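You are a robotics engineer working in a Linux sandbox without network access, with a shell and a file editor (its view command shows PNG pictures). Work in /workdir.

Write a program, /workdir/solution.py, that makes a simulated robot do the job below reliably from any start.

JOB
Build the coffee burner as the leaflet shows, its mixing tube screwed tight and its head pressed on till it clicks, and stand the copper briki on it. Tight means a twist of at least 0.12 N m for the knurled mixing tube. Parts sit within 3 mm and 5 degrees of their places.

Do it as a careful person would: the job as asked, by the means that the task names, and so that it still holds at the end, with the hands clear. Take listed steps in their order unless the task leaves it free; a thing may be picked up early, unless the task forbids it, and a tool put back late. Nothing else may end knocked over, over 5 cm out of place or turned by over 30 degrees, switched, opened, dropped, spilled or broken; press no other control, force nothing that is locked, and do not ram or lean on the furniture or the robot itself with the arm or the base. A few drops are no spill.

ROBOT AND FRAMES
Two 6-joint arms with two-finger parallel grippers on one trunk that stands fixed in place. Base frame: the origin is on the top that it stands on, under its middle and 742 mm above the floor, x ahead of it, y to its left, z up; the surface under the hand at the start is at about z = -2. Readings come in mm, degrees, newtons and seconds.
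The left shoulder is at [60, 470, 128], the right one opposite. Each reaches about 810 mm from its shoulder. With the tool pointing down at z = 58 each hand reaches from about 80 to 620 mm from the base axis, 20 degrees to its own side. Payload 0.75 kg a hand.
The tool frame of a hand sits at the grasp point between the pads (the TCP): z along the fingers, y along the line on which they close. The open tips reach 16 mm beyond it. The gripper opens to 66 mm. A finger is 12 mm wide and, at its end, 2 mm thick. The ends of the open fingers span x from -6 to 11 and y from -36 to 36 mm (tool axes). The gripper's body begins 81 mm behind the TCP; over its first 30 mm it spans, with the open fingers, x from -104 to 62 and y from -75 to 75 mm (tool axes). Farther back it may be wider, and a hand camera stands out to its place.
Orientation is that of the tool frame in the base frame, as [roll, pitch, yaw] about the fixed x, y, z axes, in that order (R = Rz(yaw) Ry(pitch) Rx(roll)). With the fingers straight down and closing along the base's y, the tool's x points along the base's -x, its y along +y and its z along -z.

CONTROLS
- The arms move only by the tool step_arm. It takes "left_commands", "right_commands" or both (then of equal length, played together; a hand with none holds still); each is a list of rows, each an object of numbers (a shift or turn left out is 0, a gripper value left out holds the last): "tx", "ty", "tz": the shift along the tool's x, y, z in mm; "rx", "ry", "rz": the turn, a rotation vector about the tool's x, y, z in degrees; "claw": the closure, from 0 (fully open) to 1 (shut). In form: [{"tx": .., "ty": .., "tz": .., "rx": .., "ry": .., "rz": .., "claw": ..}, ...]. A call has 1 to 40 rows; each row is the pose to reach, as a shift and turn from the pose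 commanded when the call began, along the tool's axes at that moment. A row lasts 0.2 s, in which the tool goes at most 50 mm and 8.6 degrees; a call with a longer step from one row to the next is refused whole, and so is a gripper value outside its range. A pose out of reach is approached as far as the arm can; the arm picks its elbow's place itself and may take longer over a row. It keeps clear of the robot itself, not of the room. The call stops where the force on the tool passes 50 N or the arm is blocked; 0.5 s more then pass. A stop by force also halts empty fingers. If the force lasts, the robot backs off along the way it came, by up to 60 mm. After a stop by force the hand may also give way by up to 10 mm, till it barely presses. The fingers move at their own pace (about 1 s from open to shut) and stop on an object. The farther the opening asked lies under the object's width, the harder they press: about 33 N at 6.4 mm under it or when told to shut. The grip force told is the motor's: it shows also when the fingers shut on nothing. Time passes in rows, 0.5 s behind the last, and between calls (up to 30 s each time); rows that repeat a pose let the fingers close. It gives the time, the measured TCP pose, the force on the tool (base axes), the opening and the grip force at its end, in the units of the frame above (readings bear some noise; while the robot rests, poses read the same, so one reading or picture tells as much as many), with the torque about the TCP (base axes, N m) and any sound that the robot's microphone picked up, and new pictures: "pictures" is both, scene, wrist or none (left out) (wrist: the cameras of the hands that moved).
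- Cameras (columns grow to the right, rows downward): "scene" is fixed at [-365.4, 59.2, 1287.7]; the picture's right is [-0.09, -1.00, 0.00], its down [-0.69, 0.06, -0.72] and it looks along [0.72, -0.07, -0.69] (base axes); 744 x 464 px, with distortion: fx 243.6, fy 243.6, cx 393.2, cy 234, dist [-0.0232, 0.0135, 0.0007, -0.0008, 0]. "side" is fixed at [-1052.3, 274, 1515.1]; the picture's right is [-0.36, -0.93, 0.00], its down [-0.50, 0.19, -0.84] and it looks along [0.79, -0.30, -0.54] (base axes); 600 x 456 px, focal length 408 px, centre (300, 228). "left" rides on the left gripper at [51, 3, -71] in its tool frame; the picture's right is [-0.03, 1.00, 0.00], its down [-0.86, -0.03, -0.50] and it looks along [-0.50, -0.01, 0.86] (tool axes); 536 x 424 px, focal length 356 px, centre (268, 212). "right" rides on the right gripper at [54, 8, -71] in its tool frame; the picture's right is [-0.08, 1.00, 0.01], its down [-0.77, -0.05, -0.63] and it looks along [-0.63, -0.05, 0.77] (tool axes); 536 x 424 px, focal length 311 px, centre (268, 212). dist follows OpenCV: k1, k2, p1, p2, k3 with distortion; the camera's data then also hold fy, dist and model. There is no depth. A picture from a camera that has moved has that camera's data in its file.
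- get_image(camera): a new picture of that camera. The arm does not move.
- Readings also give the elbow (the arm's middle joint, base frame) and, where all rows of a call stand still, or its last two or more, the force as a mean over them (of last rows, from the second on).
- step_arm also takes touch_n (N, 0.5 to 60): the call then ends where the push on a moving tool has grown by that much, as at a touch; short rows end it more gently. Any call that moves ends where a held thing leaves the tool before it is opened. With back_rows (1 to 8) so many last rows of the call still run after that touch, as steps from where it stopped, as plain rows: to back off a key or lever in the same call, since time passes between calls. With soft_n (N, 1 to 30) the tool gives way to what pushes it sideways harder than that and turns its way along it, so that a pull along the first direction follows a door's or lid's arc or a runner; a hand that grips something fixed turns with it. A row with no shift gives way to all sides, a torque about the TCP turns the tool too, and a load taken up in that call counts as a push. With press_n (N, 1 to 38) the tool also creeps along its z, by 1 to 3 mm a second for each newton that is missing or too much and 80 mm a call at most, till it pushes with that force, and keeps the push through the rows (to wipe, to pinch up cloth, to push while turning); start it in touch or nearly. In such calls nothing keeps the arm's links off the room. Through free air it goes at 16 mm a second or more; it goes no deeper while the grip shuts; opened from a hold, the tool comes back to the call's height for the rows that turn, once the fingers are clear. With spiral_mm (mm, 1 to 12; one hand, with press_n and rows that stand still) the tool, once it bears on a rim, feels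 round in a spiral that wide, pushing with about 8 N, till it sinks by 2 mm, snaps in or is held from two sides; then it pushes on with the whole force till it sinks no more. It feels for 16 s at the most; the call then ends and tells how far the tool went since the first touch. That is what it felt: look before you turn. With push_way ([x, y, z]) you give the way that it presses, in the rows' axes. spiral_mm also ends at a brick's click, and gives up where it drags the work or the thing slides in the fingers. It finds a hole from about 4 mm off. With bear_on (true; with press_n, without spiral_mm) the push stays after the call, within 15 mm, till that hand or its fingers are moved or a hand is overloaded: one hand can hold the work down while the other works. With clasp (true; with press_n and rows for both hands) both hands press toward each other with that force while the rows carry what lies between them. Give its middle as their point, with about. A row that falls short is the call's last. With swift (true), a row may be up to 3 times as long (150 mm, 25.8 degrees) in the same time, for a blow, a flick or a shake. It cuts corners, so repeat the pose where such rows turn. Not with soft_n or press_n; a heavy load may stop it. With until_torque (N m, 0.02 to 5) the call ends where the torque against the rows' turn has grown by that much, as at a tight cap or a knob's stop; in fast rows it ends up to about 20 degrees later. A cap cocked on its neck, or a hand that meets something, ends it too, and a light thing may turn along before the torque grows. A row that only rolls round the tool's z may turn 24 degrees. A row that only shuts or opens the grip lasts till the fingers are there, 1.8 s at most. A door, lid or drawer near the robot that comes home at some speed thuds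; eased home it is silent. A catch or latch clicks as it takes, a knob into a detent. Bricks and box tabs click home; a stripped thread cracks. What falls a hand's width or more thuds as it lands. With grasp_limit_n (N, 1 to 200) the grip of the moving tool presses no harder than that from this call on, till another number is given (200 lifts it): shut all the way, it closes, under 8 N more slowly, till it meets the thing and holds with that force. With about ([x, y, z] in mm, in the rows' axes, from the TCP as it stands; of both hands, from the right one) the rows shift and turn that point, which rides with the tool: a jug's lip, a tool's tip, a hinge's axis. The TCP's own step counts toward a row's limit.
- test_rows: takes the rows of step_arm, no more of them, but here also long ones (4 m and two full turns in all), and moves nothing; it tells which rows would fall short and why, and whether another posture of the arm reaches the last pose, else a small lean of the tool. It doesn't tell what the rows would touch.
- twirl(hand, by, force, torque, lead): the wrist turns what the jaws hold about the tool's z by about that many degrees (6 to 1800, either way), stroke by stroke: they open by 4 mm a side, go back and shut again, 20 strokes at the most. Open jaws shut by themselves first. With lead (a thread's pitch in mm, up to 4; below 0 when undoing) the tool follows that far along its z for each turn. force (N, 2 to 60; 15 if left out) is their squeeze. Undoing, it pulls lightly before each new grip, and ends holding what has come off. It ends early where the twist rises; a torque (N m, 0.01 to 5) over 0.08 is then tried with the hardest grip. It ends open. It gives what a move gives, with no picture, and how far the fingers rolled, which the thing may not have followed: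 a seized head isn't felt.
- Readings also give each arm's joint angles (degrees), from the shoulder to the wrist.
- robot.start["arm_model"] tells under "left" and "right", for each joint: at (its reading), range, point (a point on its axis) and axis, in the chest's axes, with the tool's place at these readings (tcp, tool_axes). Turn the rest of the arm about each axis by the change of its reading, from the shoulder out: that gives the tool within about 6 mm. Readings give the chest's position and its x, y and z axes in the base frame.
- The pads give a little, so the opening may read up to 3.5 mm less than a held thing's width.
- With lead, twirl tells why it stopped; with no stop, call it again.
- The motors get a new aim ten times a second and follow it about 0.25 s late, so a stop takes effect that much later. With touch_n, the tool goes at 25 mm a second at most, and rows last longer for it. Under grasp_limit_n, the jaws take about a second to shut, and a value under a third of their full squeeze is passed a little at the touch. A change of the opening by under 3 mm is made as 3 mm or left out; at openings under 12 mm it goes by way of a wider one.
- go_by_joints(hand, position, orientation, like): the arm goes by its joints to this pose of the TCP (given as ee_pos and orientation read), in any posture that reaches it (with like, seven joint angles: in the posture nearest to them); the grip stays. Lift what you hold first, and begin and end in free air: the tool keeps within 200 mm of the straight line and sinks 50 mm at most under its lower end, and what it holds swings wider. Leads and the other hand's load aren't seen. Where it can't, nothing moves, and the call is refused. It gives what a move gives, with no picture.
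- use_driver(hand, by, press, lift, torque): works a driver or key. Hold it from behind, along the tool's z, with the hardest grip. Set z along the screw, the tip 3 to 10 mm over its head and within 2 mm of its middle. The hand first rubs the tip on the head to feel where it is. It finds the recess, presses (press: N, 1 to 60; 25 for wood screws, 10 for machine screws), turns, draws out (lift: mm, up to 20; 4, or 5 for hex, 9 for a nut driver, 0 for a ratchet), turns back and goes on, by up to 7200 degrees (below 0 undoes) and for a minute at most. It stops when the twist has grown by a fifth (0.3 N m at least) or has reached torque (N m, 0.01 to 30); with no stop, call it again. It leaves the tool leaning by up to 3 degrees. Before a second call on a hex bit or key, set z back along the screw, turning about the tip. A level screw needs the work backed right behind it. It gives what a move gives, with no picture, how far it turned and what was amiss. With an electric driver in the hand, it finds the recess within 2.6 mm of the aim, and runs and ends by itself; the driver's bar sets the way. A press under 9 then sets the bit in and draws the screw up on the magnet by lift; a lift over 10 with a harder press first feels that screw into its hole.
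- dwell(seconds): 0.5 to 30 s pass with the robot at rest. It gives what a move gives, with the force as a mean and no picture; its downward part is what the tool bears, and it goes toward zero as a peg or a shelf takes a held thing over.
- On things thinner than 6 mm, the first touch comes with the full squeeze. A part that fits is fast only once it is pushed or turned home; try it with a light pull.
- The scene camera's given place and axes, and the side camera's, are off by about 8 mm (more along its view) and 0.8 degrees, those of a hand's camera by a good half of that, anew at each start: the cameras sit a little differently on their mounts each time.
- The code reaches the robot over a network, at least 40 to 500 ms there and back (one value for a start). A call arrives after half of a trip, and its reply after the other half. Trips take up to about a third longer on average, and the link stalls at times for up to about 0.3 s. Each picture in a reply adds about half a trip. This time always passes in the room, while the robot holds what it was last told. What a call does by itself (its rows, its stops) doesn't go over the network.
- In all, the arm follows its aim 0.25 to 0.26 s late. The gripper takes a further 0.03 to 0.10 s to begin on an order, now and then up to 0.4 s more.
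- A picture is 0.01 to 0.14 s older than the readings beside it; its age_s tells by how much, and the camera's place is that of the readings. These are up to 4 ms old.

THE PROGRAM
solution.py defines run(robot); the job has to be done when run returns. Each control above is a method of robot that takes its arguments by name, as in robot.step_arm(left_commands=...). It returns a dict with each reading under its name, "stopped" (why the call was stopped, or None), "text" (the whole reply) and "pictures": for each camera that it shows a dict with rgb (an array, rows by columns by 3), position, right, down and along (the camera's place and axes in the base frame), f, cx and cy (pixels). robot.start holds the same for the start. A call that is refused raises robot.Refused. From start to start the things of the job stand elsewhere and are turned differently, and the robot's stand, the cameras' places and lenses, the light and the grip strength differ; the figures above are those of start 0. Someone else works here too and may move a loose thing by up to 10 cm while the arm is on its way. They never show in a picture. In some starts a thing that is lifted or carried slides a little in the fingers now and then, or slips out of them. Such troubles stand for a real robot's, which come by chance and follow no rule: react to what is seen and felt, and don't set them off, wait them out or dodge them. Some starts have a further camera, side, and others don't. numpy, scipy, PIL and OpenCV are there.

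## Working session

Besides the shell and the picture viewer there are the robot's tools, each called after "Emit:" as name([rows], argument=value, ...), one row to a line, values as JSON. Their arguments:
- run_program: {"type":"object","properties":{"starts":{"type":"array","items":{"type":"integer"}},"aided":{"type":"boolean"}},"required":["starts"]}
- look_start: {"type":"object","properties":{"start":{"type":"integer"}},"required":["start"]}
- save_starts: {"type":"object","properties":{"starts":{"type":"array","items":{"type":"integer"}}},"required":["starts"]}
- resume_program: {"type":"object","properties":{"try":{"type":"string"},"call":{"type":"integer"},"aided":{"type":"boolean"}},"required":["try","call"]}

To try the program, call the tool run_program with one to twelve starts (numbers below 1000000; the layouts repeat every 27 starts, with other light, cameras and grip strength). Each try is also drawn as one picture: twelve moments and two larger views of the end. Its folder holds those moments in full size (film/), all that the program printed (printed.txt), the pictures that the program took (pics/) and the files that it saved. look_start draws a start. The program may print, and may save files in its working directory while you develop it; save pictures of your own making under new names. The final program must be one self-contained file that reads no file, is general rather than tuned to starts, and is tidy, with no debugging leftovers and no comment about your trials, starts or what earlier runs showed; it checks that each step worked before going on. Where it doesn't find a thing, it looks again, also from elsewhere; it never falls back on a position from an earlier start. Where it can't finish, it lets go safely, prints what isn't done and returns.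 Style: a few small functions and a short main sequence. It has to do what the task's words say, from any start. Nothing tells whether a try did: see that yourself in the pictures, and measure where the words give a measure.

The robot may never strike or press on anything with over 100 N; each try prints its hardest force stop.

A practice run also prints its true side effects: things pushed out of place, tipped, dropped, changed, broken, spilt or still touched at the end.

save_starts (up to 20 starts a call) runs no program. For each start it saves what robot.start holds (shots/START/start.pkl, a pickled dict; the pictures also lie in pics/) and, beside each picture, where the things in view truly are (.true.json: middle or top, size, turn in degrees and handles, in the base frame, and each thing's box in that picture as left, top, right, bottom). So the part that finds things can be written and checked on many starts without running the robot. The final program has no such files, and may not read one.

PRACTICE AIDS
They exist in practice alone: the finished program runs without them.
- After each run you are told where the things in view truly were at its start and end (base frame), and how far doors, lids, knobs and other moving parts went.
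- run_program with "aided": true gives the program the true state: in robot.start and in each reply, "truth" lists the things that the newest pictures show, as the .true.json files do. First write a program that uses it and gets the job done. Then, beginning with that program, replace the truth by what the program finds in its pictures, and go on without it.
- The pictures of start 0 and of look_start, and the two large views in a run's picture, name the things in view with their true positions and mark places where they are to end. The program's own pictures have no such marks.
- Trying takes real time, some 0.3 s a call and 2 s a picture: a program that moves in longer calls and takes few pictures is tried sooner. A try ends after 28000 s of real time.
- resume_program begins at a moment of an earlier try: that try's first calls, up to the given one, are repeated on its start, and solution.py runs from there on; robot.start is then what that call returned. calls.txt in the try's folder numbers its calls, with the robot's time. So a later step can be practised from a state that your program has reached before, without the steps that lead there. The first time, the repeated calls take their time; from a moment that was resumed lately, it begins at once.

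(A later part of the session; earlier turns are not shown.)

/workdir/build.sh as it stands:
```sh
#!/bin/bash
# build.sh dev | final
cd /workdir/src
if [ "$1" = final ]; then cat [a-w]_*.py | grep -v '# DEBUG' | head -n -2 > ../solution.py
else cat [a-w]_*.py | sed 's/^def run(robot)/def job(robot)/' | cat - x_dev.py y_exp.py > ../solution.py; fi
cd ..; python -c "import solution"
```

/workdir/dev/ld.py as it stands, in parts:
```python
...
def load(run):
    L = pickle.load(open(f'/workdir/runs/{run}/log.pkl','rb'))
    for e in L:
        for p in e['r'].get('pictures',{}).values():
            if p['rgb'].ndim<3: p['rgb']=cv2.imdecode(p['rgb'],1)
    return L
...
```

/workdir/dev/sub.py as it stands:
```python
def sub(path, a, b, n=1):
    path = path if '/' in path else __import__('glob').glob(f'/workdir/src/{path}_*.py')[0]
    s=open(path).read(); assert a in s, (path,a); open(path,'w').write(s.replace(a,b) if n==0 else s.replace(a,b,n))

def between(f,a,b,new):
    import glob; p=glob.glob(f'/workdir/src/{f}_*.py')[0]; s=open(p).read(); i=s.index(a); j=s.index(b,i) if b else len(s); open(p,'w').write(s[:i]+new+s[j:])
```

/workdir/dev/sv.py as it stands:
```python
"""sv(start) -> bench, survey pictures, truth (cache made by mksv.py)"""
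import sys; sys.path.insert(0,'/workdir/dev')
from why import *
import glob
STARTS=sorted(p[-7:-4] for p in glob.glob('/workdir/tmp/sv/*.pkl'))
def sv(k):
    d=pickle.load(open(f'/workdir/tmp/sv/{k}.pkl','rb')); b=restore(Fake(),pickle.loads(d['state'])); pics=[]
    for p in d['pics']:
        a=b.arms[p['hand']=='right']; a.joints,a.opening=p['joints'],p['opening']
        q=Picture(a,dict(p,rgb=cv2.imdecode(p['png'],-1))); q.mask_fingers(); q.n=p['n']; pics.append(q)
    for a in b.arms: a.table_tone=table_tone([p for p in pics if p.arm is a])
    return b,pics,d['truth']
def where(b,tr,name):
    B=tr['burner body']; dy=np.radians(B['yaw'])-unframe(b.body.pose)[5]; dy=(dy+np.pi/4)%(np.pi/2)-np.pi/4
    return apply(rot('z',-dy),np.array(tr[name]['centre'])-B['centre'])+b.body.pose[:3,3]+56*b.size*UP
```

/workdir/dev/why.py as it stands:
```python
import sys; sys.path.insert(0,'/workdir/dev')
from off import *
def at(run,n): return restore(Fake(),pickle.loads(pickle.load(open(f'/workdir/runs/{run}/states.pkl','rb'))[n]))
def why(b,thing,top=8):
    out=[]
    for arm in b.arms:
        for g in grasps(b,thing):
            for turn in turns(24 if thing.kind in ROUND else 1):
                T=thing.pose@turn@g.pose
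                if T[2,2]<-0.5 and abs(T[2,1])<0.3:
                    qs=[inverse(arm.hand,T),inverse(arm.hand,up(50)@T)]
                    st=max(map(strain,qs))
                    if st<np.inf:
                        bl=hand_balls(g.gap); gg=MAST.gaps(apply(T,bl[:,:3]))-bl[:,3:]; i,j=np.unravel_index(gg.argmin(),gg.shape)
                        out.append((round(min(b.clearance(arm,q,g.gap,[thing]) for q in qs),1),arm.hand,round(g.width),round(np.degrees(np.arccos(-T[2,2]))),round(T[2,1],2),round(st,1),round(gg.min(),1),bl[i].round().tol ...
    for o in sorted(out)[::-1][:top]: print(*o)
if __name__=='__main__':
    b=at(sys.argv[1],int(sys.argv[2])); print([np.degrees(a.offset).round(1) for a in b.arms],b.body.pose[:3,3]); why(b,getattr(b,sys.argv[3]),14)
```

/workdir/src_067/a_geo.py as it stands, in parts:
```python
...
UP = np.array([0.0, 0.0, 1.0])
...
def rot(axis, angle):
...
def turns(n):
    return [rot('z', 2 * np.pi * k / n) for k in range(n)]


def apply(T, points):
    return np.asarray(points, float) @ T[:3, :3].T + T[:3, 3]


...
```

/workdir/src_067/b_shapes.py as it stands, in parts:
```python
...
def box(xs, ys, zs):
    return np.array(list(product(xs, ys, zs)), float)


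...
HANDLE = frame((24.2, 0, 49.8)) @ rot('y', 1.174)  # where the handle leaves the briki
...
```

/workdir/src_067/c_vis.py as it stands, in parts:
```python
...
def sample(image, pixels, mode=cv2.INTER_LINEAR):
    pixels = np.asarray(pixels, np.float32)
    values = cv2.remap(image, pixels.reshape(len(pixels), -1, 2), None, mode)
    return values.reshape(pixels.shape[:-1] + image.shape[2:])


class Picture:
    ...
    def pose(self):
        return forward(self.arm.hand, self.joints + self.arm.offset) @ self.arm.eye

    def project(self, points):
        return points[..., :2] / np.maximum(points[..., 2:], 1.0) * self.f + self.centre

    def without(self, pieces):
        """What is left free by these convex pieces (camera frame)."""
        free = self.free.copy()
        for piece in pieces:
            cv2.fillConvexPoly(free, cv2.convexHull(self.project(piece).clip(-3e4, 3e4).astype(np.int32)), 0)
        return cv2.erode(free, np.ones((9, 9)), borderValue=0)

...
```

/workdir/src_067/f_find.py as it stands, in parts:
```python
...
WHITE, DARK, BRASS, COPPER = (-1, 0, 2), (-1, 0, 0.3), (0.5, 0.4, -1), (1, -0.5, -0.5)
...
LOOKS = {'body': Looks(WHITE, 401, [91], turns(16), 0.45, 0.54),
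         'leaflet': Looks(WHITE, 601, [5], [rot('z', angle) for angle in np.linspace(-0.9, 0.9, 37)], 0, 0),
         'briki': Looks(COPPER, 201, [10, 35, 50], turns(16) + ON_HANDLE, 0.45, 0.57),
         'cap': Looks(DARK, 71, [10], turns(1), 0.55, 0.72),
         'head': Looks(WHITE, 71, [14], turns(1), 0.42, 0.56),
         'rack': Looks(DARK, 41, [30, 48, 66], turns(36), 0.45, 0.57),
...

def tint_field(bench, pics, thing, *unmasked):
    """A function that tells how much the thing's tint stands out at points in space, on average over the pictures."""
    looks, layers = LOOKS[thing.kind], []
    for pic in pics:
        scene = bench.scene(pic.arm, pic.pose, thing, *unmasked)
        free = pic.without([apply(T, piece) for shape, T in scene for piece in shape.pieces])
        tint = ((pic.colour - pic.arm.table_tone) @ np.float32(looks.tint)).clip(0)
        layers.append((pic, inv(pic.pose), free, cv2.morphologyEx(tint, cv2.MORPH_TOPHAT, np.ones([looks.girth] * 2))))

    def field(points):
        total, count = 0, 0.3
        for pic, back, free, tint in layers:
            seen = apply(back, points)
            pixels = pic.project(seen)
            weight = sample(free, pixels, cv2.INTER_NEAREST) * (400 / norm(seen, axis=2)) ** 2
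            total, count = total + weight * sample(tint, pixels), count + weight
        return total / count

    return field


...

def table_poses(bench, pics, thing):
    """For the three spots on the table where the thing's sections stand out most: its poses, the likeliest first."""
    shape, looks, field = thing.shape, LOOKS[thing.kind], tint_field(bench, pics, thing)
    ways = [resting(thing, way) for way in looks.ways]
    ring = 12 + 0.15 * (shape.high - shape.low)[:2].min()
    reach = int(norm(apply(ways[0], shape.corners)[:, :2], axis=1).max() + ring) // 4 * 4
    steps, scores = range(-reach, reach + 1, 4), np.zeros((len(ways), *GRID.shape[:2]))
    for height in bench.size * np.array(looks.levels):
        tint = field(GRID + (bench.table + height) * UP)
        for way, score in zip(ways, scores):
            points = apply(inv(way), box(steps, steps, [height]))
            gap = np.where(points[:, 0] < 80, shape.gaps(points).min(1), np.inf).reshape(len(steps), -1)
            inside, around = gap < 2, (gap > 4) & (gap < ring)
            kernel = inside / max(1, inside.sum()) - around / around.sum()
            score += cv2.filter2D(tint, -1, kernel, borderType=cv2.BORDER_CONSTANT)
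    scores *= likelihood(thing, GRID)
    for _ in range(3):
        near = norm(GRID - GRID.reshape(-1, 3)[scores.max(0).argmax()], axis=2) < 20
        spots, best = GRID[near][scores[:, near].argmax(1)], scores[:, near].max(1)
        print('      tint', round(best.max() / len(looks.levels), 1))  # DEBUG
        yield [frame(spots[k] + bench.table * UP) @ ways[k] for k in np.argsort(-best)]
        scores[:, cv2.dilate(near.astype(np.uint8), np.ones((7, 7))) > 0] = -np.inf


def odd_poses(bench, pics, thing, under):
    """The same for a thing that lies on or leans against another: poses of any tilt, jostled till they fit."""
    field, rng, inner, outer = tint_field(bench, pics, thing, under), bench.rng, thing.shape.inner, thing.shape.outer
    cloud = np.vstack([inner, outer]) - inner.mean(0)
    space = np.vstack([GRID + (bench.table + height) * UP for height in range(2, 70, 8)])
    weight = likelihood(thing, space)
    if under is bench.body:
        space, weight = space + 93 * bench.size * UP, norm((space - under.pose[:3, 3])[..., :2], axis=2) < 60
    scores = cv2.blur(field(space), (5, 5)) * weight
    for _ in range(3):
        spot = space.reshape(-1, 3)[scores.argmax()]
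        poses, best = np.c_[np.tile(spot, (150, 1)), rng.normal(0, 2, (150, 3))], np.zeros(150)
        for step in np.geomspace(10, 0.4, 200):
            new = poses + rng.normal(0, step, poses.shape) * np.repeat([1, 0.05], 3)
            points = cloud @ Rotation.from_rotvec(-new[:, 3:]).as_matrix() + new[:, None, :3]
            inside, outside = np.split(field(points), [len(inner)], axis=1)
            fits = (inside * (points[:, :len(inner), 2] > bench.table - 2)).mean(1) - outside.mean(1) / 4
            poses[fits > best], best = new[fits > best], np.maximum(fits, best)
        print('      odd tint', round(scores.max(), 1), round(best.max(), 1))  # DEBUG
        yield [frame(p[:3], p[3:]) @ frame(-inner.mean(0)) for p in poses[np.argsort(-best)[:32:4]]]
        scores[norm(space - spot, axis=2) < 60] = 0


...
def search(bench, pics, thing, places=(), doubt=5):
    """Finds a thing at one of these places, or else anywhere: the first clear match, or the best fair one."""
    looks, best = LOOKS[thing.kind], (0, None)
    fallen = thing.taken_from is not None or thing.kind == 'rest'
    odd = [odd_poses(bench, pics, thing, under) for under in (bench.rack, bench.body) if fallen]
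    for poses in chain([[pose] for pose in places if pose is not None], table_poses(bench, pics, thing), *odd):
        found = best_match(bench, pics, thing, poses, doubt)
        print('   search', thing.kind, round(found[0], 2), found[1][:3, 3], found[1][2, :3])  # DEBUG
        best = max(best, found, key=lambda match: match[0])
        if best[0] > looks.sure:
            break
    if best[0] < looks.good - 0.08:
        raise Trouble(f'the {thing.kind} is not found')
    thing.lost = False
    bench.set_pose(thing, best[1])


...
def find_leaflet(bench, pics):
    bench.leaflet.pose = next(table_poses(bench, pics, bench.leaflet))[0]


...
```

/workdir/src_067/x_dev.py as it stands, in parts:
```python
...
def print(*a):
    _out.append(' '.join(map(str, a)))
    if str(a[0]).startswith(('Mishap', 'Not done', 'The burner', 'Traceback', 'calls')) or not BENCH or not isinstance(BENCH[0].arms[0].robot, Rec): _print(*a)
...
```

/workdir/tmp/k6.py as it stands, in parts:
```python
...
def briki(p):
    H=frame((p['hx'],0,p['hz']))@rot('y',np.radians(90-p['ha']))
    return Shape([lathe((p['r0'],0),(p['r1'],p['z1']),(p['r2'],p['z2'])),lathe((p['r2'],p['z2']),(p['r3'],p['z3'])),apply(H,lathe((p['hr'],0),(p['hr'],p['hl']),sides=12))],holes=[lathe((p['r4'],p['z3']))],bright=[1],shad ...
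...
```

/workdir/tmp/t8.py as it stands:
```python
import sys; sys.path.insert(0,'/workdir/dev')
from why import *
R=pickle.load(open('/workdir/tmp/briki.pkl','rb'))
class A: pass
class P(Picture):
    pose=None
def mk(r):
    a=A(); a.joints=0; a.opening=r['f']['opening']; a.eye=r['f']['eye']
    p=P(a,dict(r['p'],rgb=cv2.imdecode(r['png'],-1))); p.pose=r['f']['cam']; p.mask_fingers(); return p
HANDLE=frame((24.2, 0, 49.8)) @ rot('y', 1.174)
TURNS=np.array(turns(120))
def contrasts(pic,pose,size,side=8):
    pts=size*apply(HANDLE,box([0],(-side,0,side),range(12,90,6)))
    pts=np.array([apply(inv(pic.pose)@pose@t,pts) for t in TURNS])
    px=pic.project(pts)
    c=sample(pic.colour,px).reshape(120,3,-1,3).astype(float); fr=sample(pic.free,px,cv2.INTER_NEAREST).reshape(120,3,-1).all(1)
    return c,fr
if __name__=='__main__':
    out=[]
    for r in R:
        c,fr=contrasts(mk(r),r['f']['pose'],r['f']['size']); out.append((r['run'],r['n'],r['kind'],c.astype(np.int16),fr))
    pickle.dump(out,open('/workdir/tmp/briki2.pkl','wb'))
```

View /workdir/tmp/a.png

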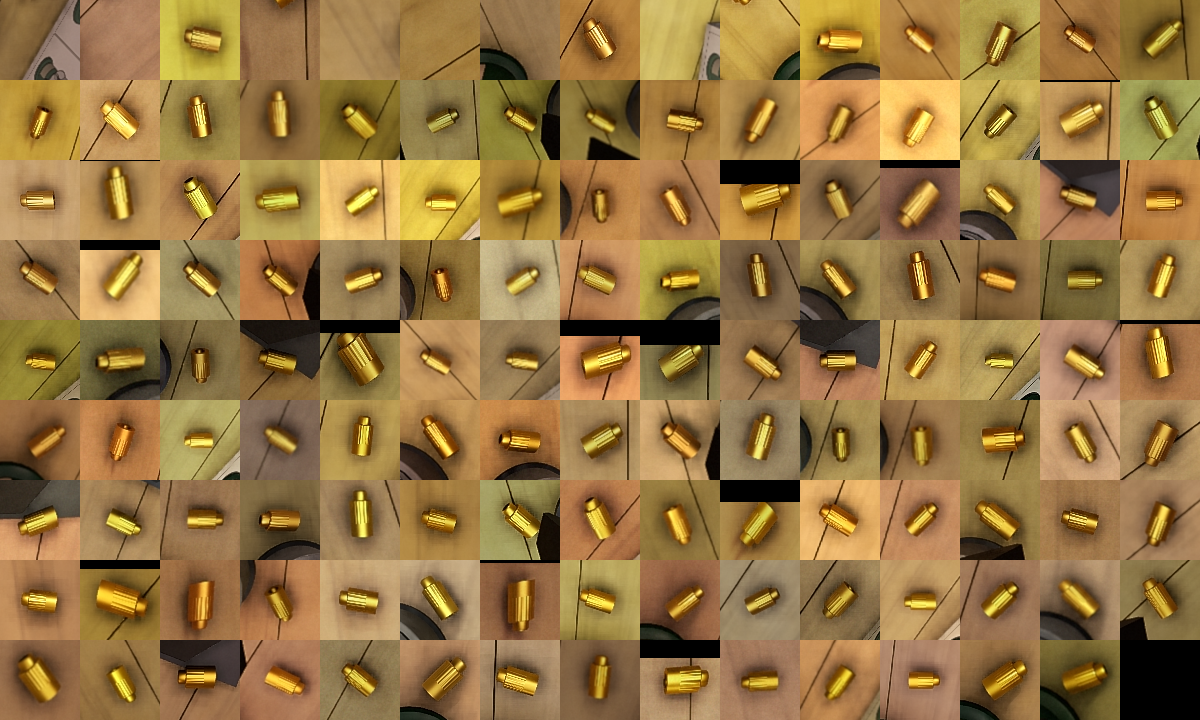

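```bash
cd /workdir; python - <<'E'
import sys; sys.path.insert(0,'dev')
from sub import *
between('f','def tint_field','    def field(points)','''def tint_field(bench, pics, thing, weights, *unmasked):
    """A function that tells how much a tint (with no weights, any but the table's) stands out at points in space."""
    kernel, layers = np.ones([LOOKS[thing.kind].girth] * 2), []
    for pic in pics:
        scene = bench.scene(pic.arm, pic.pose, thing, *unmasked)
        free = pic.without([apply(T, piece) for shape, T in scene for piece in shape.pieces])
        change = pic.colour - pic.arm.table_tone
        tint = (change @ np.float32(weights)).clip(0) if weights else norm(change, axis=2).clip(0, 70)
        layers.append((pic, inv(pic.pose), free, cv2.morphologyEx(tint, cv2.MORPH_TOPHAT, kernel)))

''')
sub('f',"def table_poses(bench, pics, thing):","def table_poses(bench, pics, thing, weights):")
sub('f',"LOOKS[thing.kind], tint_field(bench, pics, thing)","LOOKS[thing.kind], tint_field(bench, pics, thing, weights)")
sub('f',"    field, rng, inner, outer = tint_field(bench, pics, thing, under), bench.rng, thing.shape.inner, thing.shape.outer\n","    field = tint_field(bench, pics, thing, LOOKS[thing.kind].tint, under)\n    rng, inner, outer = bench.rng, thing.shape.inner, thing.shape.outer\n")
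sub('f',"""    for poses in chain([[pose] for pose in places if pose is not None], table_poses(bench, pics, thing), *odd):""",
"""    flat = [table_poses(bench, pics, thing, weights) for weights in (looks.tint, None)]
    for poses in chain([[pose] for pose in places if pose is not None], *flat, *odd):""")
sub('f',"next(table_poses(bench, pics, bench.leaflet))","next(table_poses(bench, pics, bench.leaflet, WHITE))")
E
./build.sh; cat > tmp/t21.py <<'E'
import sys; sys.path.insert(0,'/workdir/dev')
from sv import *
from multiprocessing import Pool
import collections
HAND=box([0],(-8,-2.6,-1.3,0,1.3,2.6,8),range(12,90,6))
def job(k):
    b,pics,tr=sv(k); out={}
    for kind,name in(('tube','knurled mixing tube'),):
        t=getattr(b,kind); c=where(b,tr,name); old=t.pose; t.pose=None
        for w in(LOOKS[kind].tint,None):
            sp=[apply(P[0],t.shape.pieces[0].mean(0)) for P in table_poses(b,pics,t,w)]
            out[kind,bool(w)]=min([i for i,s in enumerate(sp) if min(norm((s-c)[:2]),norm((s-apply(old,16*UP))[:2]) if k!='362' else 99)<16]+[9])
        t.pose=old
    pts=np.array([apply(b.briki.pose@(rot('z',np.radians(-156)) if k=='362' else rot('z',np.radians(120)) if k=='343' and False else np.eye(4))@t,b.size*apply(HANDLE,HAND)) for t in turns(120)]); H=[]
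    for p in pics:
        px=p.project(apply(inv(p.pose),pts)); H.append((sample(p.colour,px).reshape(120,7,13,3),sample(p.free,px,cv2.INTER_NEAREST).reshape(120,7,13).all(1)))
    return k,out,H
with Pool(2) as p: R=p.map(job,STARTS)
print(collections.Counter((key,v) for _,o,_ in R for key,v in o.items())); print([(k,list(o.values())) for k,o,_ in R if o['tube',True] or k in('330','310','215')])
pickle.dump([(k,H) for k,_,H in R],open('/workdir/tmp/h_sv.pkl','wb'))
E
time python tmp/t21.py
```

```text
Counter({(('tube', True), 0): 133, (('tube', False), 0): 132, (('tube', False), 1): 2, (('tube', True), 9): 1})
[('215', [0, 0]), ('310', [0, 0]), ('330', [0, 0]), ('362', [9, 0])]
real	1m46.680s
user	3m20.343s
sys	0m4.531s
```

```bash
cd /workdir; cat > tmp/t22.py <<'E'
import sys; sys.path.insert(0,'/workdir/tmp')
from t8 import *
HAND=box([0],(-8,-2.6,-1.3,0,1.3,2.6,8),range(12,90,6)); out=[]
for r in R:
    if r['kind']=='survey' or r['run'][:3] in('043','044'): continue
    p=mk(r); px=p.project(np.array([apply(inv(p.pose)@r['f']['pose']@t,r['f']['size']*apply(HANDLE,HAND)) for t in TURNS]))
    out.append((r['run'][:3]+r['run'][-3:]+'#%d'%r['n'],[(sample(p.colour,px).reshape(120,7,13,3),sample(p.free,px,cv2.INTER_NEAREST).reshape(120,7,13).all(1))]))
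pickle.dump(out,open('/workdir/tmp/h_one.pkl','wb'))
E
python tmp/t22.py; cat > tmp/t23.py <<'E'
import pickle,numpy as np
from numpy.linalg import norm
np.set_printoptions(precision=1,suppress=True,linewidth=200)
D={n:pickle.load(open(f'/workdir/tmp/h_{n}.pkl','rb')) for n in('sv','one')}
Y=np.array((.6,.6,-1))
def old(c): t=c@Y; return t[:,3]>np.maximum(t[:,0],t[:,6])+10
def gen(thr,gate):
    def f(c):
        h=c[:,1:6]; d=np.minimum(norm(h-c[:,:1],axis=3),norm(h-c[:,6:],axis=3)).mean(1)
        return (d>thr)&(h.mean(1)@(.5,.5,-1)>gate)
    return f
for name,f in [('old',old)]+[((t,g),gen(t,g)) for t in(15,22,30) for g in(45,60)]:
    print(name)
    for n,L in D.items():
        S={k:sum(((f(c.astype(float))-0.35)*fr).sum(1) for c,fr in H) for k,H in L}
        false=sorted([(round(float(s.max()-s[[0,1,-1]].max()),1),k,int(s.argmax())*3) for k,s in S.items()])[::-1]
        power=np.array([s[[0,1,-1]].max()-s[5:116].max() for s in S.values()])
        print('  ',n,'lead of true',np.percentile(power,[0,2,10,50]),[x for x in false if x[0]>1.2 and '063343' not in x[1] and '049284' not in x[1]][:5],[x[0] for x in false if '063343' in x[1]])
E
python tmp/t23.py
```

```text
old
   sv lead of true [-41.   18.3  28.   56.6] [(41.0, '343', 120), (7.6, '362', 156)] []
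   one lead of true [-4.9 -0.7  0.   3.9] [] [4.9, 4.3, 3.3, 2.6]
(15, 45)
   sv lead of true [-38.4  15.6  24.1  51.1] [(38.4, '343', 120)] []
   one lead of true [-6.5 -3.8 -1.5  3. ] [(6.5, '060320#571', 96), (6.5, '030212#548', 99), (5.9, '058305#549', 327), (5.8, '040243#706', 282), (5.2, '061332#616', 324)] [5.5, 2.6, 2.3, 1.8]
(15, 60)
   sv lead of true [-41.   16.9  28.1  56.3] [(41.0, '343', 120)] []
   one lead of true [-5.5 -2.6 -0.7  3.9] [(5.2, '061332#616', 324), (5.2, '058309#857', 291), (4.9, '058309#828', 279), (4.8, '040243#706', 282), (3.9, '041251#654', 165)] [5.5, 3.3, 2.8, 2.6]
(22, 45)
   sv lead of true [-38.   18.1  28.6  53.5] [(38.0, '343', 120)] []
   one lead of true [-6.5 -2.9 -0.7  3.8] [(6.5, '060320#571', 96), (6.5, '030212#548', 99), (6.2, '058309#857', 288), (4.8, '040243#706', 282), (4.6, '036239#567', 96)] [4.9, 4.5, 2.6, 2.3]
(22, 60)
   sv lead of true [-40.   19.4  29.8  57.3] [(40.0, '343', 120)] []
   one lead of true [-6.2 -2.3  0.   4.2] [(6.2, '058309#857', 291), (4.2, '061332#616', 165), (3.8, '040243#706', 282), (2.9, '058309#828', 279), (2.9, '041251#654', 165)] [5.8, 4.5, 3.3, 2.6]
(30, 45)
   sv lead of true [-35.   20.6  26.1  49.7] [(35.0, '343', 120)] []
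   one lead of true [-7.2 -2.1 -0.2  4.2] [(7.2, '058309#857', 288), (4.5, '030212#548', 99), (3.2, '061332#616', 165), (3.2, '035224#534', 162), (2.6, '060326#615', 162)] [4.9, 3.7, 2.6, 2.3]
(30, 60)
   sv lead of true [-36.   21.7  28.4  52.1] [(36.0, '343', 120)] []
   one lead of true [-5.8 -0.9  0.   4.6] [(3.2, '061332#616', 165), (1.9, '041251#713', 90), (1.6, '060326#615', 162)] [5.8, 3.7, 3.3, 2.6]
```

```bash
cd /workdir && ls src && grep -n "def find_handle" -A45 src/f_find.py && cat tmp/t23.py
```

```text
a_geo.py
b_shapes.py
c_vis.py
d_arm.py
e_bench.py
f_find.py
g_plan.py
h_skill.py
i_main.py
x_dev.py
y_exp.py
209:def find_handle(bench, pics):
210-    """Turns the briki's pose about its axis if the pictures show its brass handle elsewhere."""
211-    across = bench.size * apply(HANDLE, box([0], (-8, 0, 8), range(12, 90, 6))).reshape(3, -1, 3)
212-
213-    def evidence(pic, pose):
214-        pixels = pic.project(apply(inv(pic.pose) @ pose, across))
215-        left, handle, right = sample(pic.colour, pixels) @ (0.6, 0.6, -1)
216-        return ((handle > np.maximum(left, right) + 10) - 0.35) @ sample(pic.free, pixels, cv2.INTER_NEAREST).all(0)
217-
218-    poses = [bench.briki.pose @ turn for turn in turns(120)]
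219-    scores = np.array([sum(evidence(pic, pose) for pic in pics) for pose in poses])
220-    print('   handle', scores[[-1, 0, 1]].max().round(1), scores.max().round(1), 3 * scores.argmax())  # DEBUG
221-    if scores.max() > scores[[-1, 0, 1]].max() + 2:
222-        bench.briki.pose = poses[scores.argmax()]
223-
224-
225-def look(bench, pic, thing, sigmas, axes=None):
226-    """Updates a thing's pose from a picture or, if that does not show it well, from others taken nearby."""
227-    arm, middle, failed = pic.arm, apply(thing.pose, thing.shape.pieces[0].mean(0)), []
228-    enough, face = (0.35, UP / 110) if thing is bench.body else (0.8, thing.pose[:3, 1] / 60)
229-
230-    def merit(q):
231-        camera = forward(arm.hand, q) @ arm.eye
232-        face_on = abs((camera[:3, 3] - middle) @ face) if thing.kind in ('body', 'rest') else 1
233-        novelty = min([1] + [apart(camera, other) / 100 for other in failed])
234-        return min(1, face_on, sight(bench, pic, camera, thing, thing.pose) / enough) * novelty
235-
236-    while len(failed) < 3:
237-        if failed or merit(arm.q) < 0.6:
238-            postures = bench.viewpoints(arm, middle, (150, 220), 0.25)
239-            bench.travel(arm, max(postures or [arm.q], key=lambda q: merit(q) - 0.12 * unlike(q, arm.q)))
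240-            pic = arm.picture()
241-        pose, _, score = bench.match(pic, thing, thing.pose, spread(thing.pose, sigmas, axes))
242-        print(f'   #{pic.n} look', thing.kind, round(score, 2), pose[:3, 3] - thing.pose[:3, 3], np.degrees(unframe(pose @ inv(thing.pose))[3:]), round(merit(arm.q), 2))  # DEBUG
243-        if score > LOOKS[thing.kind].good:
244-            bench.set_pose(thing, pose)
245-            if thing is bench.briki:
246-                find_handle(bench, [pic])
247-            return pic
248-        failed.append(pic.pose)
249-    thing.lost = True
250-    raise Trouble(f'the {thing.kind} is not seen where it should be')
251-
252-
253-def look_for_neck(bench, pic):
254-    """Turns the tube's pose end for end if that fits the picture clearly better."""
import pickle,numpy as np
from numpy.linalg import norm
np.set_printoptions(precision=1,suppress=True,linewidth=200)
D={n:pickle.load(open(f'/workdir/tmp/h_{n}.pkl','rb')) for n in('sv','one')}
Y=np.array((.6,.6,-1))
def old(c): t=c@Y; return t[:,3]>np.maximum(t[:,0],t[:,6])+10
def gen(thr,gate):
    def f(c):
        h=c[:,1:6]; d=np.minimum(norm(h-c[:,:1],axis=3),norm(h-c[:,6:],axis=3)).mean(1)
        return (d>thr)&(h.mean(1)@(.5,.5,-1)>gate)
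    return f
for name,f in [('old',old)]+[((t,g),gen(t,g)) for t in(15,22,30) for g in(45,60)]:
    print(name)
    for n,L in D.items():
        S={k:sum(((f(c.astype(float))-0.35)*fr).sum(1) for c,fr in H) for k,H in L}
        false=sorted([(round(float(s.max()-s[[0,1,-1]].max()),1),k,int(s.argmax())*3) for k,s in S.items()])[::-1]
        power=np.array([s[[0,1,-1]].max()-s[5:116].max() for s in S.values()])
        print('  ',n,'lead of true',np.percentile(power,[0,2,10,50]),[x for x in false if x[0]>1.2 and '063343' not in x[1] and '049284' not in x[1]][:5],[x[0] for x in false if '063343' in x[1]])
```

```bash
cd /workdir && cat runs/067_start361/out.txt | cut -c1-220 | head -120
```

```text
      tint 97.9
   search body 0.7 [219.54  94.05  -5.  ] [0. 0. 1.]
      tint 62.2
cal [[-1.8, 0.7, -0.1, 3.6, -1.1, 0.2, 0.3, 0.1, 0.0], [1.5, 0.9, -0.3, -3.4, -0.8, 3.1, -0.1, 0.1, 0.0]] 0.952 [236.2 103.4 -11.1] [3.9 2.2 3.7 2.4 3.1 3.5 4.2 5.2 2.3 3.5 3.2 4.4 3.1 1.9 2.9 1.4]
   knob [636, 21, 29, 9]
      tint 75.7
      tint 46.7
   search briki 0.88 [ 207.52 -112.25  -11.1 ] [0. 0. 1.]
   handle 39.7 39.7 0
      tint 77.4
   search cap 0.99 [ -7.86 284.76 -11.1 ] [0. 0. 1.]
      tint 114.8
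   search head 0.81 [ 73.21 138.25 -11.1 ] [0. 0. 1.]
      tint 63.7
   search rack 0.82 [ 291.89 -251.04  -11.1 ] [0. 0. 1.]
      tint 29.4
   search tube 0.74 [76.21 -5.38 -0.63] [-1.  0.  0.]
   truth {'burner body': ([238.0, 104.0, 45.0], 135.0, 0), 'flame cap': ([-6.0, 282.0, -2.0], -109.0, 0), 'pot rest': ([293.0, -304.0, 29.0], 168.0, 0), 'copper briki': ([244.0, -104.0, 33.0], 14.0, 0), 'knurled mixing t
== #94 tube cost 4.2 right lean 49 w 20.9 to [236.23 103.42  79.31]
   #100 look tube 0.73 [-2.87 -2.84  0.89] [0.42 0.26 2.65] 1
   neck 0.75 0.4
   #104 down [-0.01 -0.4  -0.05 -0.06  0.1  -0.33]
   #105 grip 19.5 -1.4
   #109 in hand tube 0.95 [-0.44 -0.35 -0.83] [-0.49 -0.09  0.34]
   #109 look body 0.82 [-1.25  0.22  0.02] [0.06 0.12 0.21] 1
   #111 over [0.33 0.18 9.83] [0.19 0.13 0.03]
   sunk 0
      #112 land 3.6 [0.57 0.04]
      #113 land 0.0 [0.81 0.57]
      #114 land 0.0 [0.82 0.43]
   #119 look body 0.87 [ 0.28 -0.04 -0.35] [ 0.05 -0.01 -0.07] 1
   #119 look tube 0.95 [ 0.3   0.47 -1.4 ] [-0.27  0.29  0.  ] 1
   seat tube [-0.55 -0.12 -1.4  -0.02 -0.4  -0.  ]
== #119 tighten left 31
   #124 look body 0.9 [ 1.65 -0.14  0.41] [-0.07 -0.01 -0.2 ] 1
   #128 down [ 0.57 -0.51 -0.89  0.12  0.12  0.16]
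   #138 grip 19.4 -1.5
      stroke 15 0.056 -0.016 [-2 -4  1  1 -3 -3 -2 -3 -4 -3 -1 -5 -4 -8  2  1] 34 0 4.7
   #173 look body 0.82 [-0.14  0.25  0.12] [ 0.06  0.04 -0.12] 1
   #178 look body 0.88 [ 0.21 -0.38  0.01] [-0.06  0.01  0.21] 1
   #184 down [-0.24  0.08  0.09 -0.13 -0.41  0.  ]
   #194 grip 19.6 -1.3
      stroke 15 0.06 -0.02 [ 0 -1 -1  3 -1 -2 -1  1 -4 -5 -2 -2 -4 -4 -2 -5] 34 0 4.8
   #229 look body 0.82 [-0.25  0.29 -0.03] [ 0.06  0.02 -0.22] 1
   #234 look body 0.88 [ 0.62 -0.24  0.08] [-0.07 -0.03  0.11] 1
   #238 down [ 0.29  0.08 -0.76 -0.02  0.14 -0.02]
   #248 grip 19.8 -1.1
      stroke 15 0.06 -0.016 [-2 -2 -3  2 -1 -4  0 -2 -3  0 -4  3 -1 -1 -3 -3] 34 0 5.0
   #283 look body 0.81 [-1.35  1.44  0.05] [ 0.05  0.03 -0.41] 1
   #288 look body 0.88 [ 0.59 -0.38 -0.11] [-0.07 -0.02  0.15] 1
   #294 down [-0.32 -0.26 -0.36  0.02 -0.39 -0.04]
   #304 grip 19.6 -1.3
      stroke 15 0.052 0.003 [-3 -1  2 -1  3  1 -1  2  0  1  3  0  4 -3  4  4] 34 0 4.5
   #339 look body 0.82 [-0.63  1.93  0.09] [ 0.06  0.02 -0.76] 1
   #344 look body 0.89 [ 0.04 -0.29 -0.04] [-0.06 -0.02  0.04] 1
   #351 down [-0.29 -0.6  -0.77  0.24  0.04  0.01]
   #361 grip 19.8 -1.1
      stroke 15 0.041 0.163 [10 13 19 14 23 20 19 26 23 23 22 20 22 17 17 23] 24 14 5.4
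   #386 look body 0.79 [-0.01  1.06 -0.21] [ -0.14   0.08 -14.56] 1
   #389 look body 0.86 [-0.01  0.63  0.2 ] [ 0.02  0.01 -0.08] 1
   #395 down [-0.41 -0.04  0.48 -0.18 -0.39  0.03]
   #405 grip 20.0 -0.9
      stroke 21 0.074 0.193 [ 7 17 18 19 23 22 25 22 19 21 21 22 23 22 22 21] 21 14 4.0
   #427 look body 0.82 [0.52 0.46 0.22] [ -0.08  -0.04 -12.15] 1
      tight  0.074 0.21999999999999997
== #427 head cost 0.6 left lean 0 w 40.4 to [236.94 108.4  110.68]
   #431 look head 0.89 [-0.32 -1.62  0.58] [-0.17  0.11 -0.15] 1
   #436 down [ 0.72 -0.1  -0.03 -0.09  0.18 -0.05]
   #437 grip 38.7 -1.7
   #440 in hand head 0.68 [ 0.15 -0.49  0.13] [-0.58 -0.15  0.16]
   #440 look body 0.76 [-0.78 -0.6  -0.17] [-0.02  0.03 -0.17] 0.87
   #443 over [-0.12  0.3   6.76] [0.41 0.01 0.34]
   sunk 0
      #444 land 2.5 [ 0.16 -0.07]
      #445 land 2.5 [ 0.15 -0.06]
   #446 heard: snap
      #446 gives 21 6.3
   #452 look body 0.85 [-0.49  0.46 -0.13] [-0.01  0.09  0.07] 1
   #452 look head 0.75 [ 0.34 -0.39 -3.94] [0.98 0.56 0.01] 1
   seat head [ 0.51  0.1  -3.94  0.05  1.13  0.02]
== #452 press left 31
   #455 look body 0.84 [-0.41  0.08 -0.22] [ 0.01  0.06 -0.06] 1
   #459 down [-0.62 -0.04 -0.73  0.   -0.02  0.13]
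      press 12 [0.7, -3.0, 17.1] [ -3.42  -0.47 133.7 ]
== #463 cap cost 2.0 left lean 25 w 41.5 to [235.67 108.41 113.96]
   #466 look cap 0.99 [ 0.81 -0.23 -0.04] [ 0. -0.  0.] 1
   #470 down [-0.5  -0.26 -1.03  0.06  0.1   0.07]
   #471 grip 40.0 -1.5
   #474 in hand cap 0.96 [-0.15  0.05 -0.18] [-0.02 -0.03  0.09]
   #474 look body 0.89 [0.21 0.53 0.01] [-0.   -0.06  0.02] 1
   #476 over [ 0.1   0.01 12.28] [ 0.04  0.13 -0.01]
   sunk 0
      #477 land 6.0 [-0.2   0.42]
      #478 land 0.9 [-0.05  0.53]
      #479 land 0.9 [-0.05  0.49]
   #484 look body 0.9 [-0.11  0.05  0.01] [-0.02 -0.09 -0.13] 1
   #484 look cap 0.99 [-0.2  -0.06  0.22] [ 0.05 -0.04 -0.  ] 1
   seat cap [ 0.21 -0.    0.22 -0.04  0.05 -0.  ]
== #484 rest cost 6.2 right lean 41 w 3.8 to [221.54 154.51  74.15]
   #492 look rest 0.87 [ 0.34  0.04 -0.43] [ 0.05 -0.    0.76] 0.99
   #498 down [ 0.06  0.05  0.05 -0.19 -0.04 -0.1 ]
   #499 grip 2.7 -1.1
   #503 in hand rest 0.84 [-0.8   0.58  1.2 ] [ 0.06  1.01 -1.14]
   #505 look body 0.79 [ 0.18 -0.09 -0.17] [0.1  0.03 0.32] 1
   #505 in hand rest 0.88 [-0.17  0.02 -0.19] [-0.01  0.13  0.25]
   #511 over [ 0.14  0.04 24.83] [-0.32  0.36 -0.01]
   sunk 0
      #512 land 22.7 [0.59 1.05]
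      #513 land 22.6 [0.5 2. ]
   sunk 1.5
      #515 land 22.7 [0.95 2.29]
   sunk 2.5
      #517 land 22.7 [0.21 1.6 ]
   sunk 2.0
      #519 land 22.8 [0.55 2.13]
   #521 raised 0.94 0.87
   #523 in hand rest 0.82 [-0.41  1.27  0.73] [ 0.51  0.47 -0.43]
   #525 look body 0.8 [-0.83  0.5  -0.08] [ 0.05  0.16 -0.19] 1
   #525 in hand rest 0.9 [-0.03  0.53 -0.73] [0.1  0.01 0.53]
   #529 over [-0.39  0.09 24.04] [-0.2   0.17  0.12]
```

```bash
cd /workdir && cat runs/067_start361/out.txt | cut -c1-160 | sed -n 120,290p
```

```text
   #529 over [-0.39  0.09 24.04] [-0.2   0.17  0.12]
   sunk 0
      #530 land 22.7 [0.25 1.59]
      #531 land 22.6 [0.06 2.06]
   sunk 1.5
      #533 land 22.8 [0.95 2.59]
   sunk 2.5
      #535 land 22.9 [0.83 2.35]
   sunk 2.0
      #537 land 22.9 [0.1 2.2]
   #539 raised 0.94 0.92
   #541 in hand rest 0.82 [ 0.04  0.05 -0.15] [ 0.    0.27 -0.39]
   #543 look body 0.7 [ 0.62 -0.24 -0.06] [0.04 0.06 0.04] 1
   #543 in hand rest 0.76 [ 0.24 -0.37  0.67] [-0.31 -0.2   0.58]
   #546 over [-0.4   0.09 24.32] [ 0.1  -0.08  0.17]
   sunk 0
      #547 land 24.5 [-0.5   1.35]
   sunk 1.5
      #549 land 24.2 [1.15 3.11]
   #551 raised 0.88 0.84
   #553 in hand rest 0.76 [-0.45  0.41  1.05] [ 0.1   0.68 -0.75]
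   #555 look body 0.72 [0.12 0.38 0.17] [-0.06 -0.08 -0.05] 1
   #555 in hand rest 0.76 [ 0.01  0.1  -0.15] [ 0.09 -0.14  0.54]
   #561 over [-0.36  0.05 26.52] [0.23 0.3  0.32]
   sunk 0
      #562 land 26.4 [-0.25  0.46]
   sunk 1.5
      #564 land 26.7 [0.3  1.96]
   sunk 2.5
      #566 land 26.4 [1.48 1.16]
   sunk 2.0
      #568 land 26.5 [1.25 1.37]
   #570 raised 0.9 0.89
   #572 in hand rest 0.68 [-0.14  0.89  0.42] [ 0.4   0.29 -0.29]
   #574 look body 0.77 [-0.35  1.06  0.07] [ 0.07  0.06 -0.45] 1
   #574 in hand rest 0.77 [ 0.01  0.2  -0.22] [ 0.01 -0.13  0.48]
   #592 over [ 0.31  1.06 27.31] [0.42 1.44 0.26]
   sunk 0
      #593 land 27.2 [0.78 1.77]
   sunk 1.5
      #595 land 26.9 [1.11 1.76]
   sunk 2.5
      #597 land 27.1 [1.28 0.29]
   sunk 2.0
      #599 land 26.8 [1.57 0.67]
   #601 raised 0.95 0.9
   #603 in hand rest 0.71 [ 0.16 -0.39  0.21] [-0.2   0.22 -0.43]
   #605 look body 0.75 [ 0.21  0.15 -0.41] [-0.06  0.02 -0.11] 1
   #605 in hand rest 0.73 [ 0.94 -0.76 -0.47] [-0.29 -0.31 -0.2 ]
   #611 over [-0.05  0.33 26.2 ] [ 0.37  0.12 -0.22]
   sunk 0
      #612 land 26.2 [0.26 1.58]
   sunk 1.5
      #614 land 26.2 [0.42 1.77]
   sunk 2.5
      #616 land 26.2 [0.93 0.67]
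   sunk 2.0
      #618 land 26.0 [0.64 1.01]
   #620 raised 0.84 0.78
Mishap: the rest does not go into its seat
   !! #620 ['taken'] [66.0, 2.7]
== #622 rest cost 9.1 right lean 40 w 2.7 to [222.21 156.18  73.83]
   #624 in hand rest 0.7 [-0.24  1.19  0.56] [ 0.55  0.19 -0.06]
   #626 look body 0.75 [0.26 1.15 0.37] [ 0.07 -0.09 -0.22] 1
   #626 in hand rest 0.74 [-0.05  0.11 -0.11] [0.08 0.04 0.01]
   #635 over [ 0.27  0.22 26.62] [ 0.78  0.39 -0.25]
   sunk 0
      #636 land 26.5 [0.19 0.86]
   sunk 1.5
      #638 land 26.7 [0.75 1.29]
   sunk 2.5
      #640 land 26.4 [0.97 2.74]
   sunk 2.0
      #642 land 26.5 [0.56 1.89]
   #644 raised 0.89 0.89
   #646 in hand rest 0.71 [ 0.19 -0.53  0.39] [-0.27 -0.04 -0.13]
   #648 look body 0.79 [0.19 0.49 0.21] [-0.03 -0.02 -0.59] 1
   #648 in hand rest 0.74 [-0.08  0.07 -0.17] [-0.01 -0.    0.16]
   #666 over [ 0.28  0.5  27.06] [0.99 0.86 0.23]
   sunk 0
      #667 land 26.9 [0.06 0.26]
   sunk 1.5
      #669 land 26.9 [0.86 2.73]
   sunk 2.5
      #671 land 26.6 [1.76 0.97]
   sunk 2.0
      #673 land 26.7 [0.65 2.31]
   #675 raised 0.93 0.85
   #677 in hand rest 0.72 [ 0.28 -0.67  0.5 ] [-0.32 -0.05 -0.16]
   #679 look body 0.78 [ 0.09  1.54 -0.19] [-0.02 -0.07 -0.36] 1
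   #679 in hand rest 0.72 [-0.09  0.11 -0.22] [-0.03  0.03  0.31]
   #698 over [-0.01  0.25 27.02] [0.67 0.02 0.28]
   sunk 0
      #699 land 27.0 [0.74 1.14]
   sunk 1.5
      #701 land 27.0 [1.05 1.48]
   sunk 2.5
      #703 land 27.3 [0.78 2.46]
   sunk 2.0
      #705 land 26.9 [1.11 1.56]
   #707 raised 0.84 0.8
   #709 in hand rest 0.72 [ 0.09  0.03 -0.23] [ 0.03  0.11 -0.18]
   #711 look body 0.79 [-0.09  0.79 -0.06] [ 0.1   0.08 -0.29] 1
   #711 in hand rest 0.71 [-0.02  0.57 -0.09] [ 0.18 -0.07  0.1 ]
   #719 over [ 0.04 -0.37 22.87] [0.04 0.42 0.08]
   sunk 0
      #720 land 16.1 [-0.1  -0.64]
      #721 land 13.0 [1.04 0.88]
      #722 land 8.8 [1.43 1.34]
      #723 land 4.9 [1.6  2.25]
      #724 land -3.0 [0.96 1.15]
      #725 land -3.2 [1.73 2.1 ]
   #732 look body 0.54 [  2.34 -10.37  -0.08] [-0.02  0.22  0.17] 1
   #734 look rest 0.09 [ 1.22  0.84 -0.64] [-0.63  1.11  0.08] 0.87
   #736 look rest 0.06 [-0.08  0.66  0.12] [-0.18  0.11 -0.21] 0.97
   #738 look rest 0.18 [1.55 3.99 1.91] [-1.54  1.11 -0.04] 0.92
Mishap: the rest is not seen where it should be
   !! #738 ['taken'] [66.0, 66.0]
      tint 74.8
   search rack 0.76 [ 288.32 -251.18  -11.1 ] [0. 0. 1.]
   search rest 0.2 [208.7  150.25  74.18] [0.   0.01 1.  ]
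   search rest 0.13 [ 289.07 -227.91   -6.77] [ 0. -0.  1.]
   search rest 0.2 [208.7  150.25  74.18] [0.   0.01 1.  ]
   search rest 0.19 [225.25  92.81  74.41] [ 0.01 -0.    1.  ]
   search rest 0.25 [224.65  46.87  73.73] [-0.   -0.01  1.  ]
   search rest 0.1 [281.82 144.84  73.51] [-0.01  0.    1.  ]
      tint 54.3
   search rest 0.8 [280.81 347.52  -9.2 ] [ 0. -1.  0.]
   truth {'burner body': ([241.0, 104.0, 45.0], 105.0, 0), 'flame cap': ([241.0, 104.0, 124.0], -169.0, 0), 'pot rest': ([293.0, -304.0, 29.0], 168.0, 0), 'copp
== #777 rest cost 3.7 right lean 41 w 40.4 to [284.52 116.29  73.51]
   #782 look rest 0.98 [ 3.84  0.58 -0.63] [0.   0.03 0.73] 0.99
   #789 down [ 0.11  0.29  0.29 -0.09  0.19 -0.13]
   #790 grip 39.6 -0.8
   #794 in hand rest 0.91 [-0.04 -0.1  -0.12] [ 0.24  0.15 -0.15]
   #794 look body 0.8 [ 0.23 -0.71 -0.2 ] [ 0.   -0.02  0.06] 1
   #797 over [-0.16  0.47 23.07] [ 0.29 -0.16  0.05]
   sunk 0
      #798 land 16.3 [-0.51 -0.55]
      #799 land 10.5 [ 0.36 -0.05]
      #800 land 7.5 [0.61 0.91]
      #801 land 3.6 [0.71 1.57]
      #802 land 2.9 [0.99 2.4 ]
      #803 land 2.8 [0.98 2.39]
   #808 look body 0.9 [-0.14  0.53 -0.33] [-0.03 -0.06  0.74] 1
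   #810 look rest 0.76 [-0.05  0.83  0.14] [-0.2  -0.15 -0.21] 0.97
   seat rest [ 0.18  0.81  0.14 -0.23 -0.09 -0.21]
== #810 rest cost 2.7 right lean 25 w 40.4 to [192.76  90.82  73.82]
   #814 look rest 0.89 [ 2.59 -0.43 -0.18] [ 0.    0.33 -0.18] 0.99
   #818 down [-0.79 -0.73  0.12  0.23 -0.2  -0.28]
   #819 grip 39.8 -0.6
   #822 in hand rest 0.76 [ 0.    1.03 -2.84] [1.7  0.34 0.22]
   #822 look body 0.78 [-0.04  1.01  0.9 ] [ 0.01 -0.06  0.14] 1
   #830 over [ 0.09 -0.42 24.16] [-0.32 -0.12  0.27]
   sunk 0
      #831 land 16.0 [-0.42 -1.56]
      #832 land 8.6 [-0.08 -1.88]
      #833 land 3.8 [ 0.14 -1.46]
      #834 land 3.0 [ 0.31 -1.15]
      #835 land 2.9 [ 0.3  -1.16]
   #840 look body 0.81 [ 0.72  0.06 -0.35] [ 0.02  0.01 -0.03] 0.77
   #840 look rest 0.8 [-0.21  0.14  1.04] [-0.31  0.3  -0.18] 0.97
   seat rest [ 0.17 -0.2   1.04  0.21 -0.37 -0.18]
== #840 rest cost 6.2 right lean 41 w 3.8 to [226.08 150.58  74.18]
   #845 look rest 0.94 [ 2.79 -3.93 -0.41] [-0.17  0.26 -0.92] 0.93
   #851 down [-0.47 -0.7  -0.28 -0.28  0.11 -0.13]
   #852 grip 3.0 -0.8
   #856 in hand rest 0.87 [-0.62  2.45  1.53] [ 0.96  0.45 -0.42]
   #858 look body 0.75 [-0.42  0.14 -0.09] [ 0.01  0.03 -0.04] 1
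   #858 in hand rest 0.93 [-0.02  0.7  -1.18] [ 0.96 -0.12  0.3 ]
   #865 over [ 0.3   0.36 24.05] [-0.14 -0.19 -0.33]
   sunk 0
```

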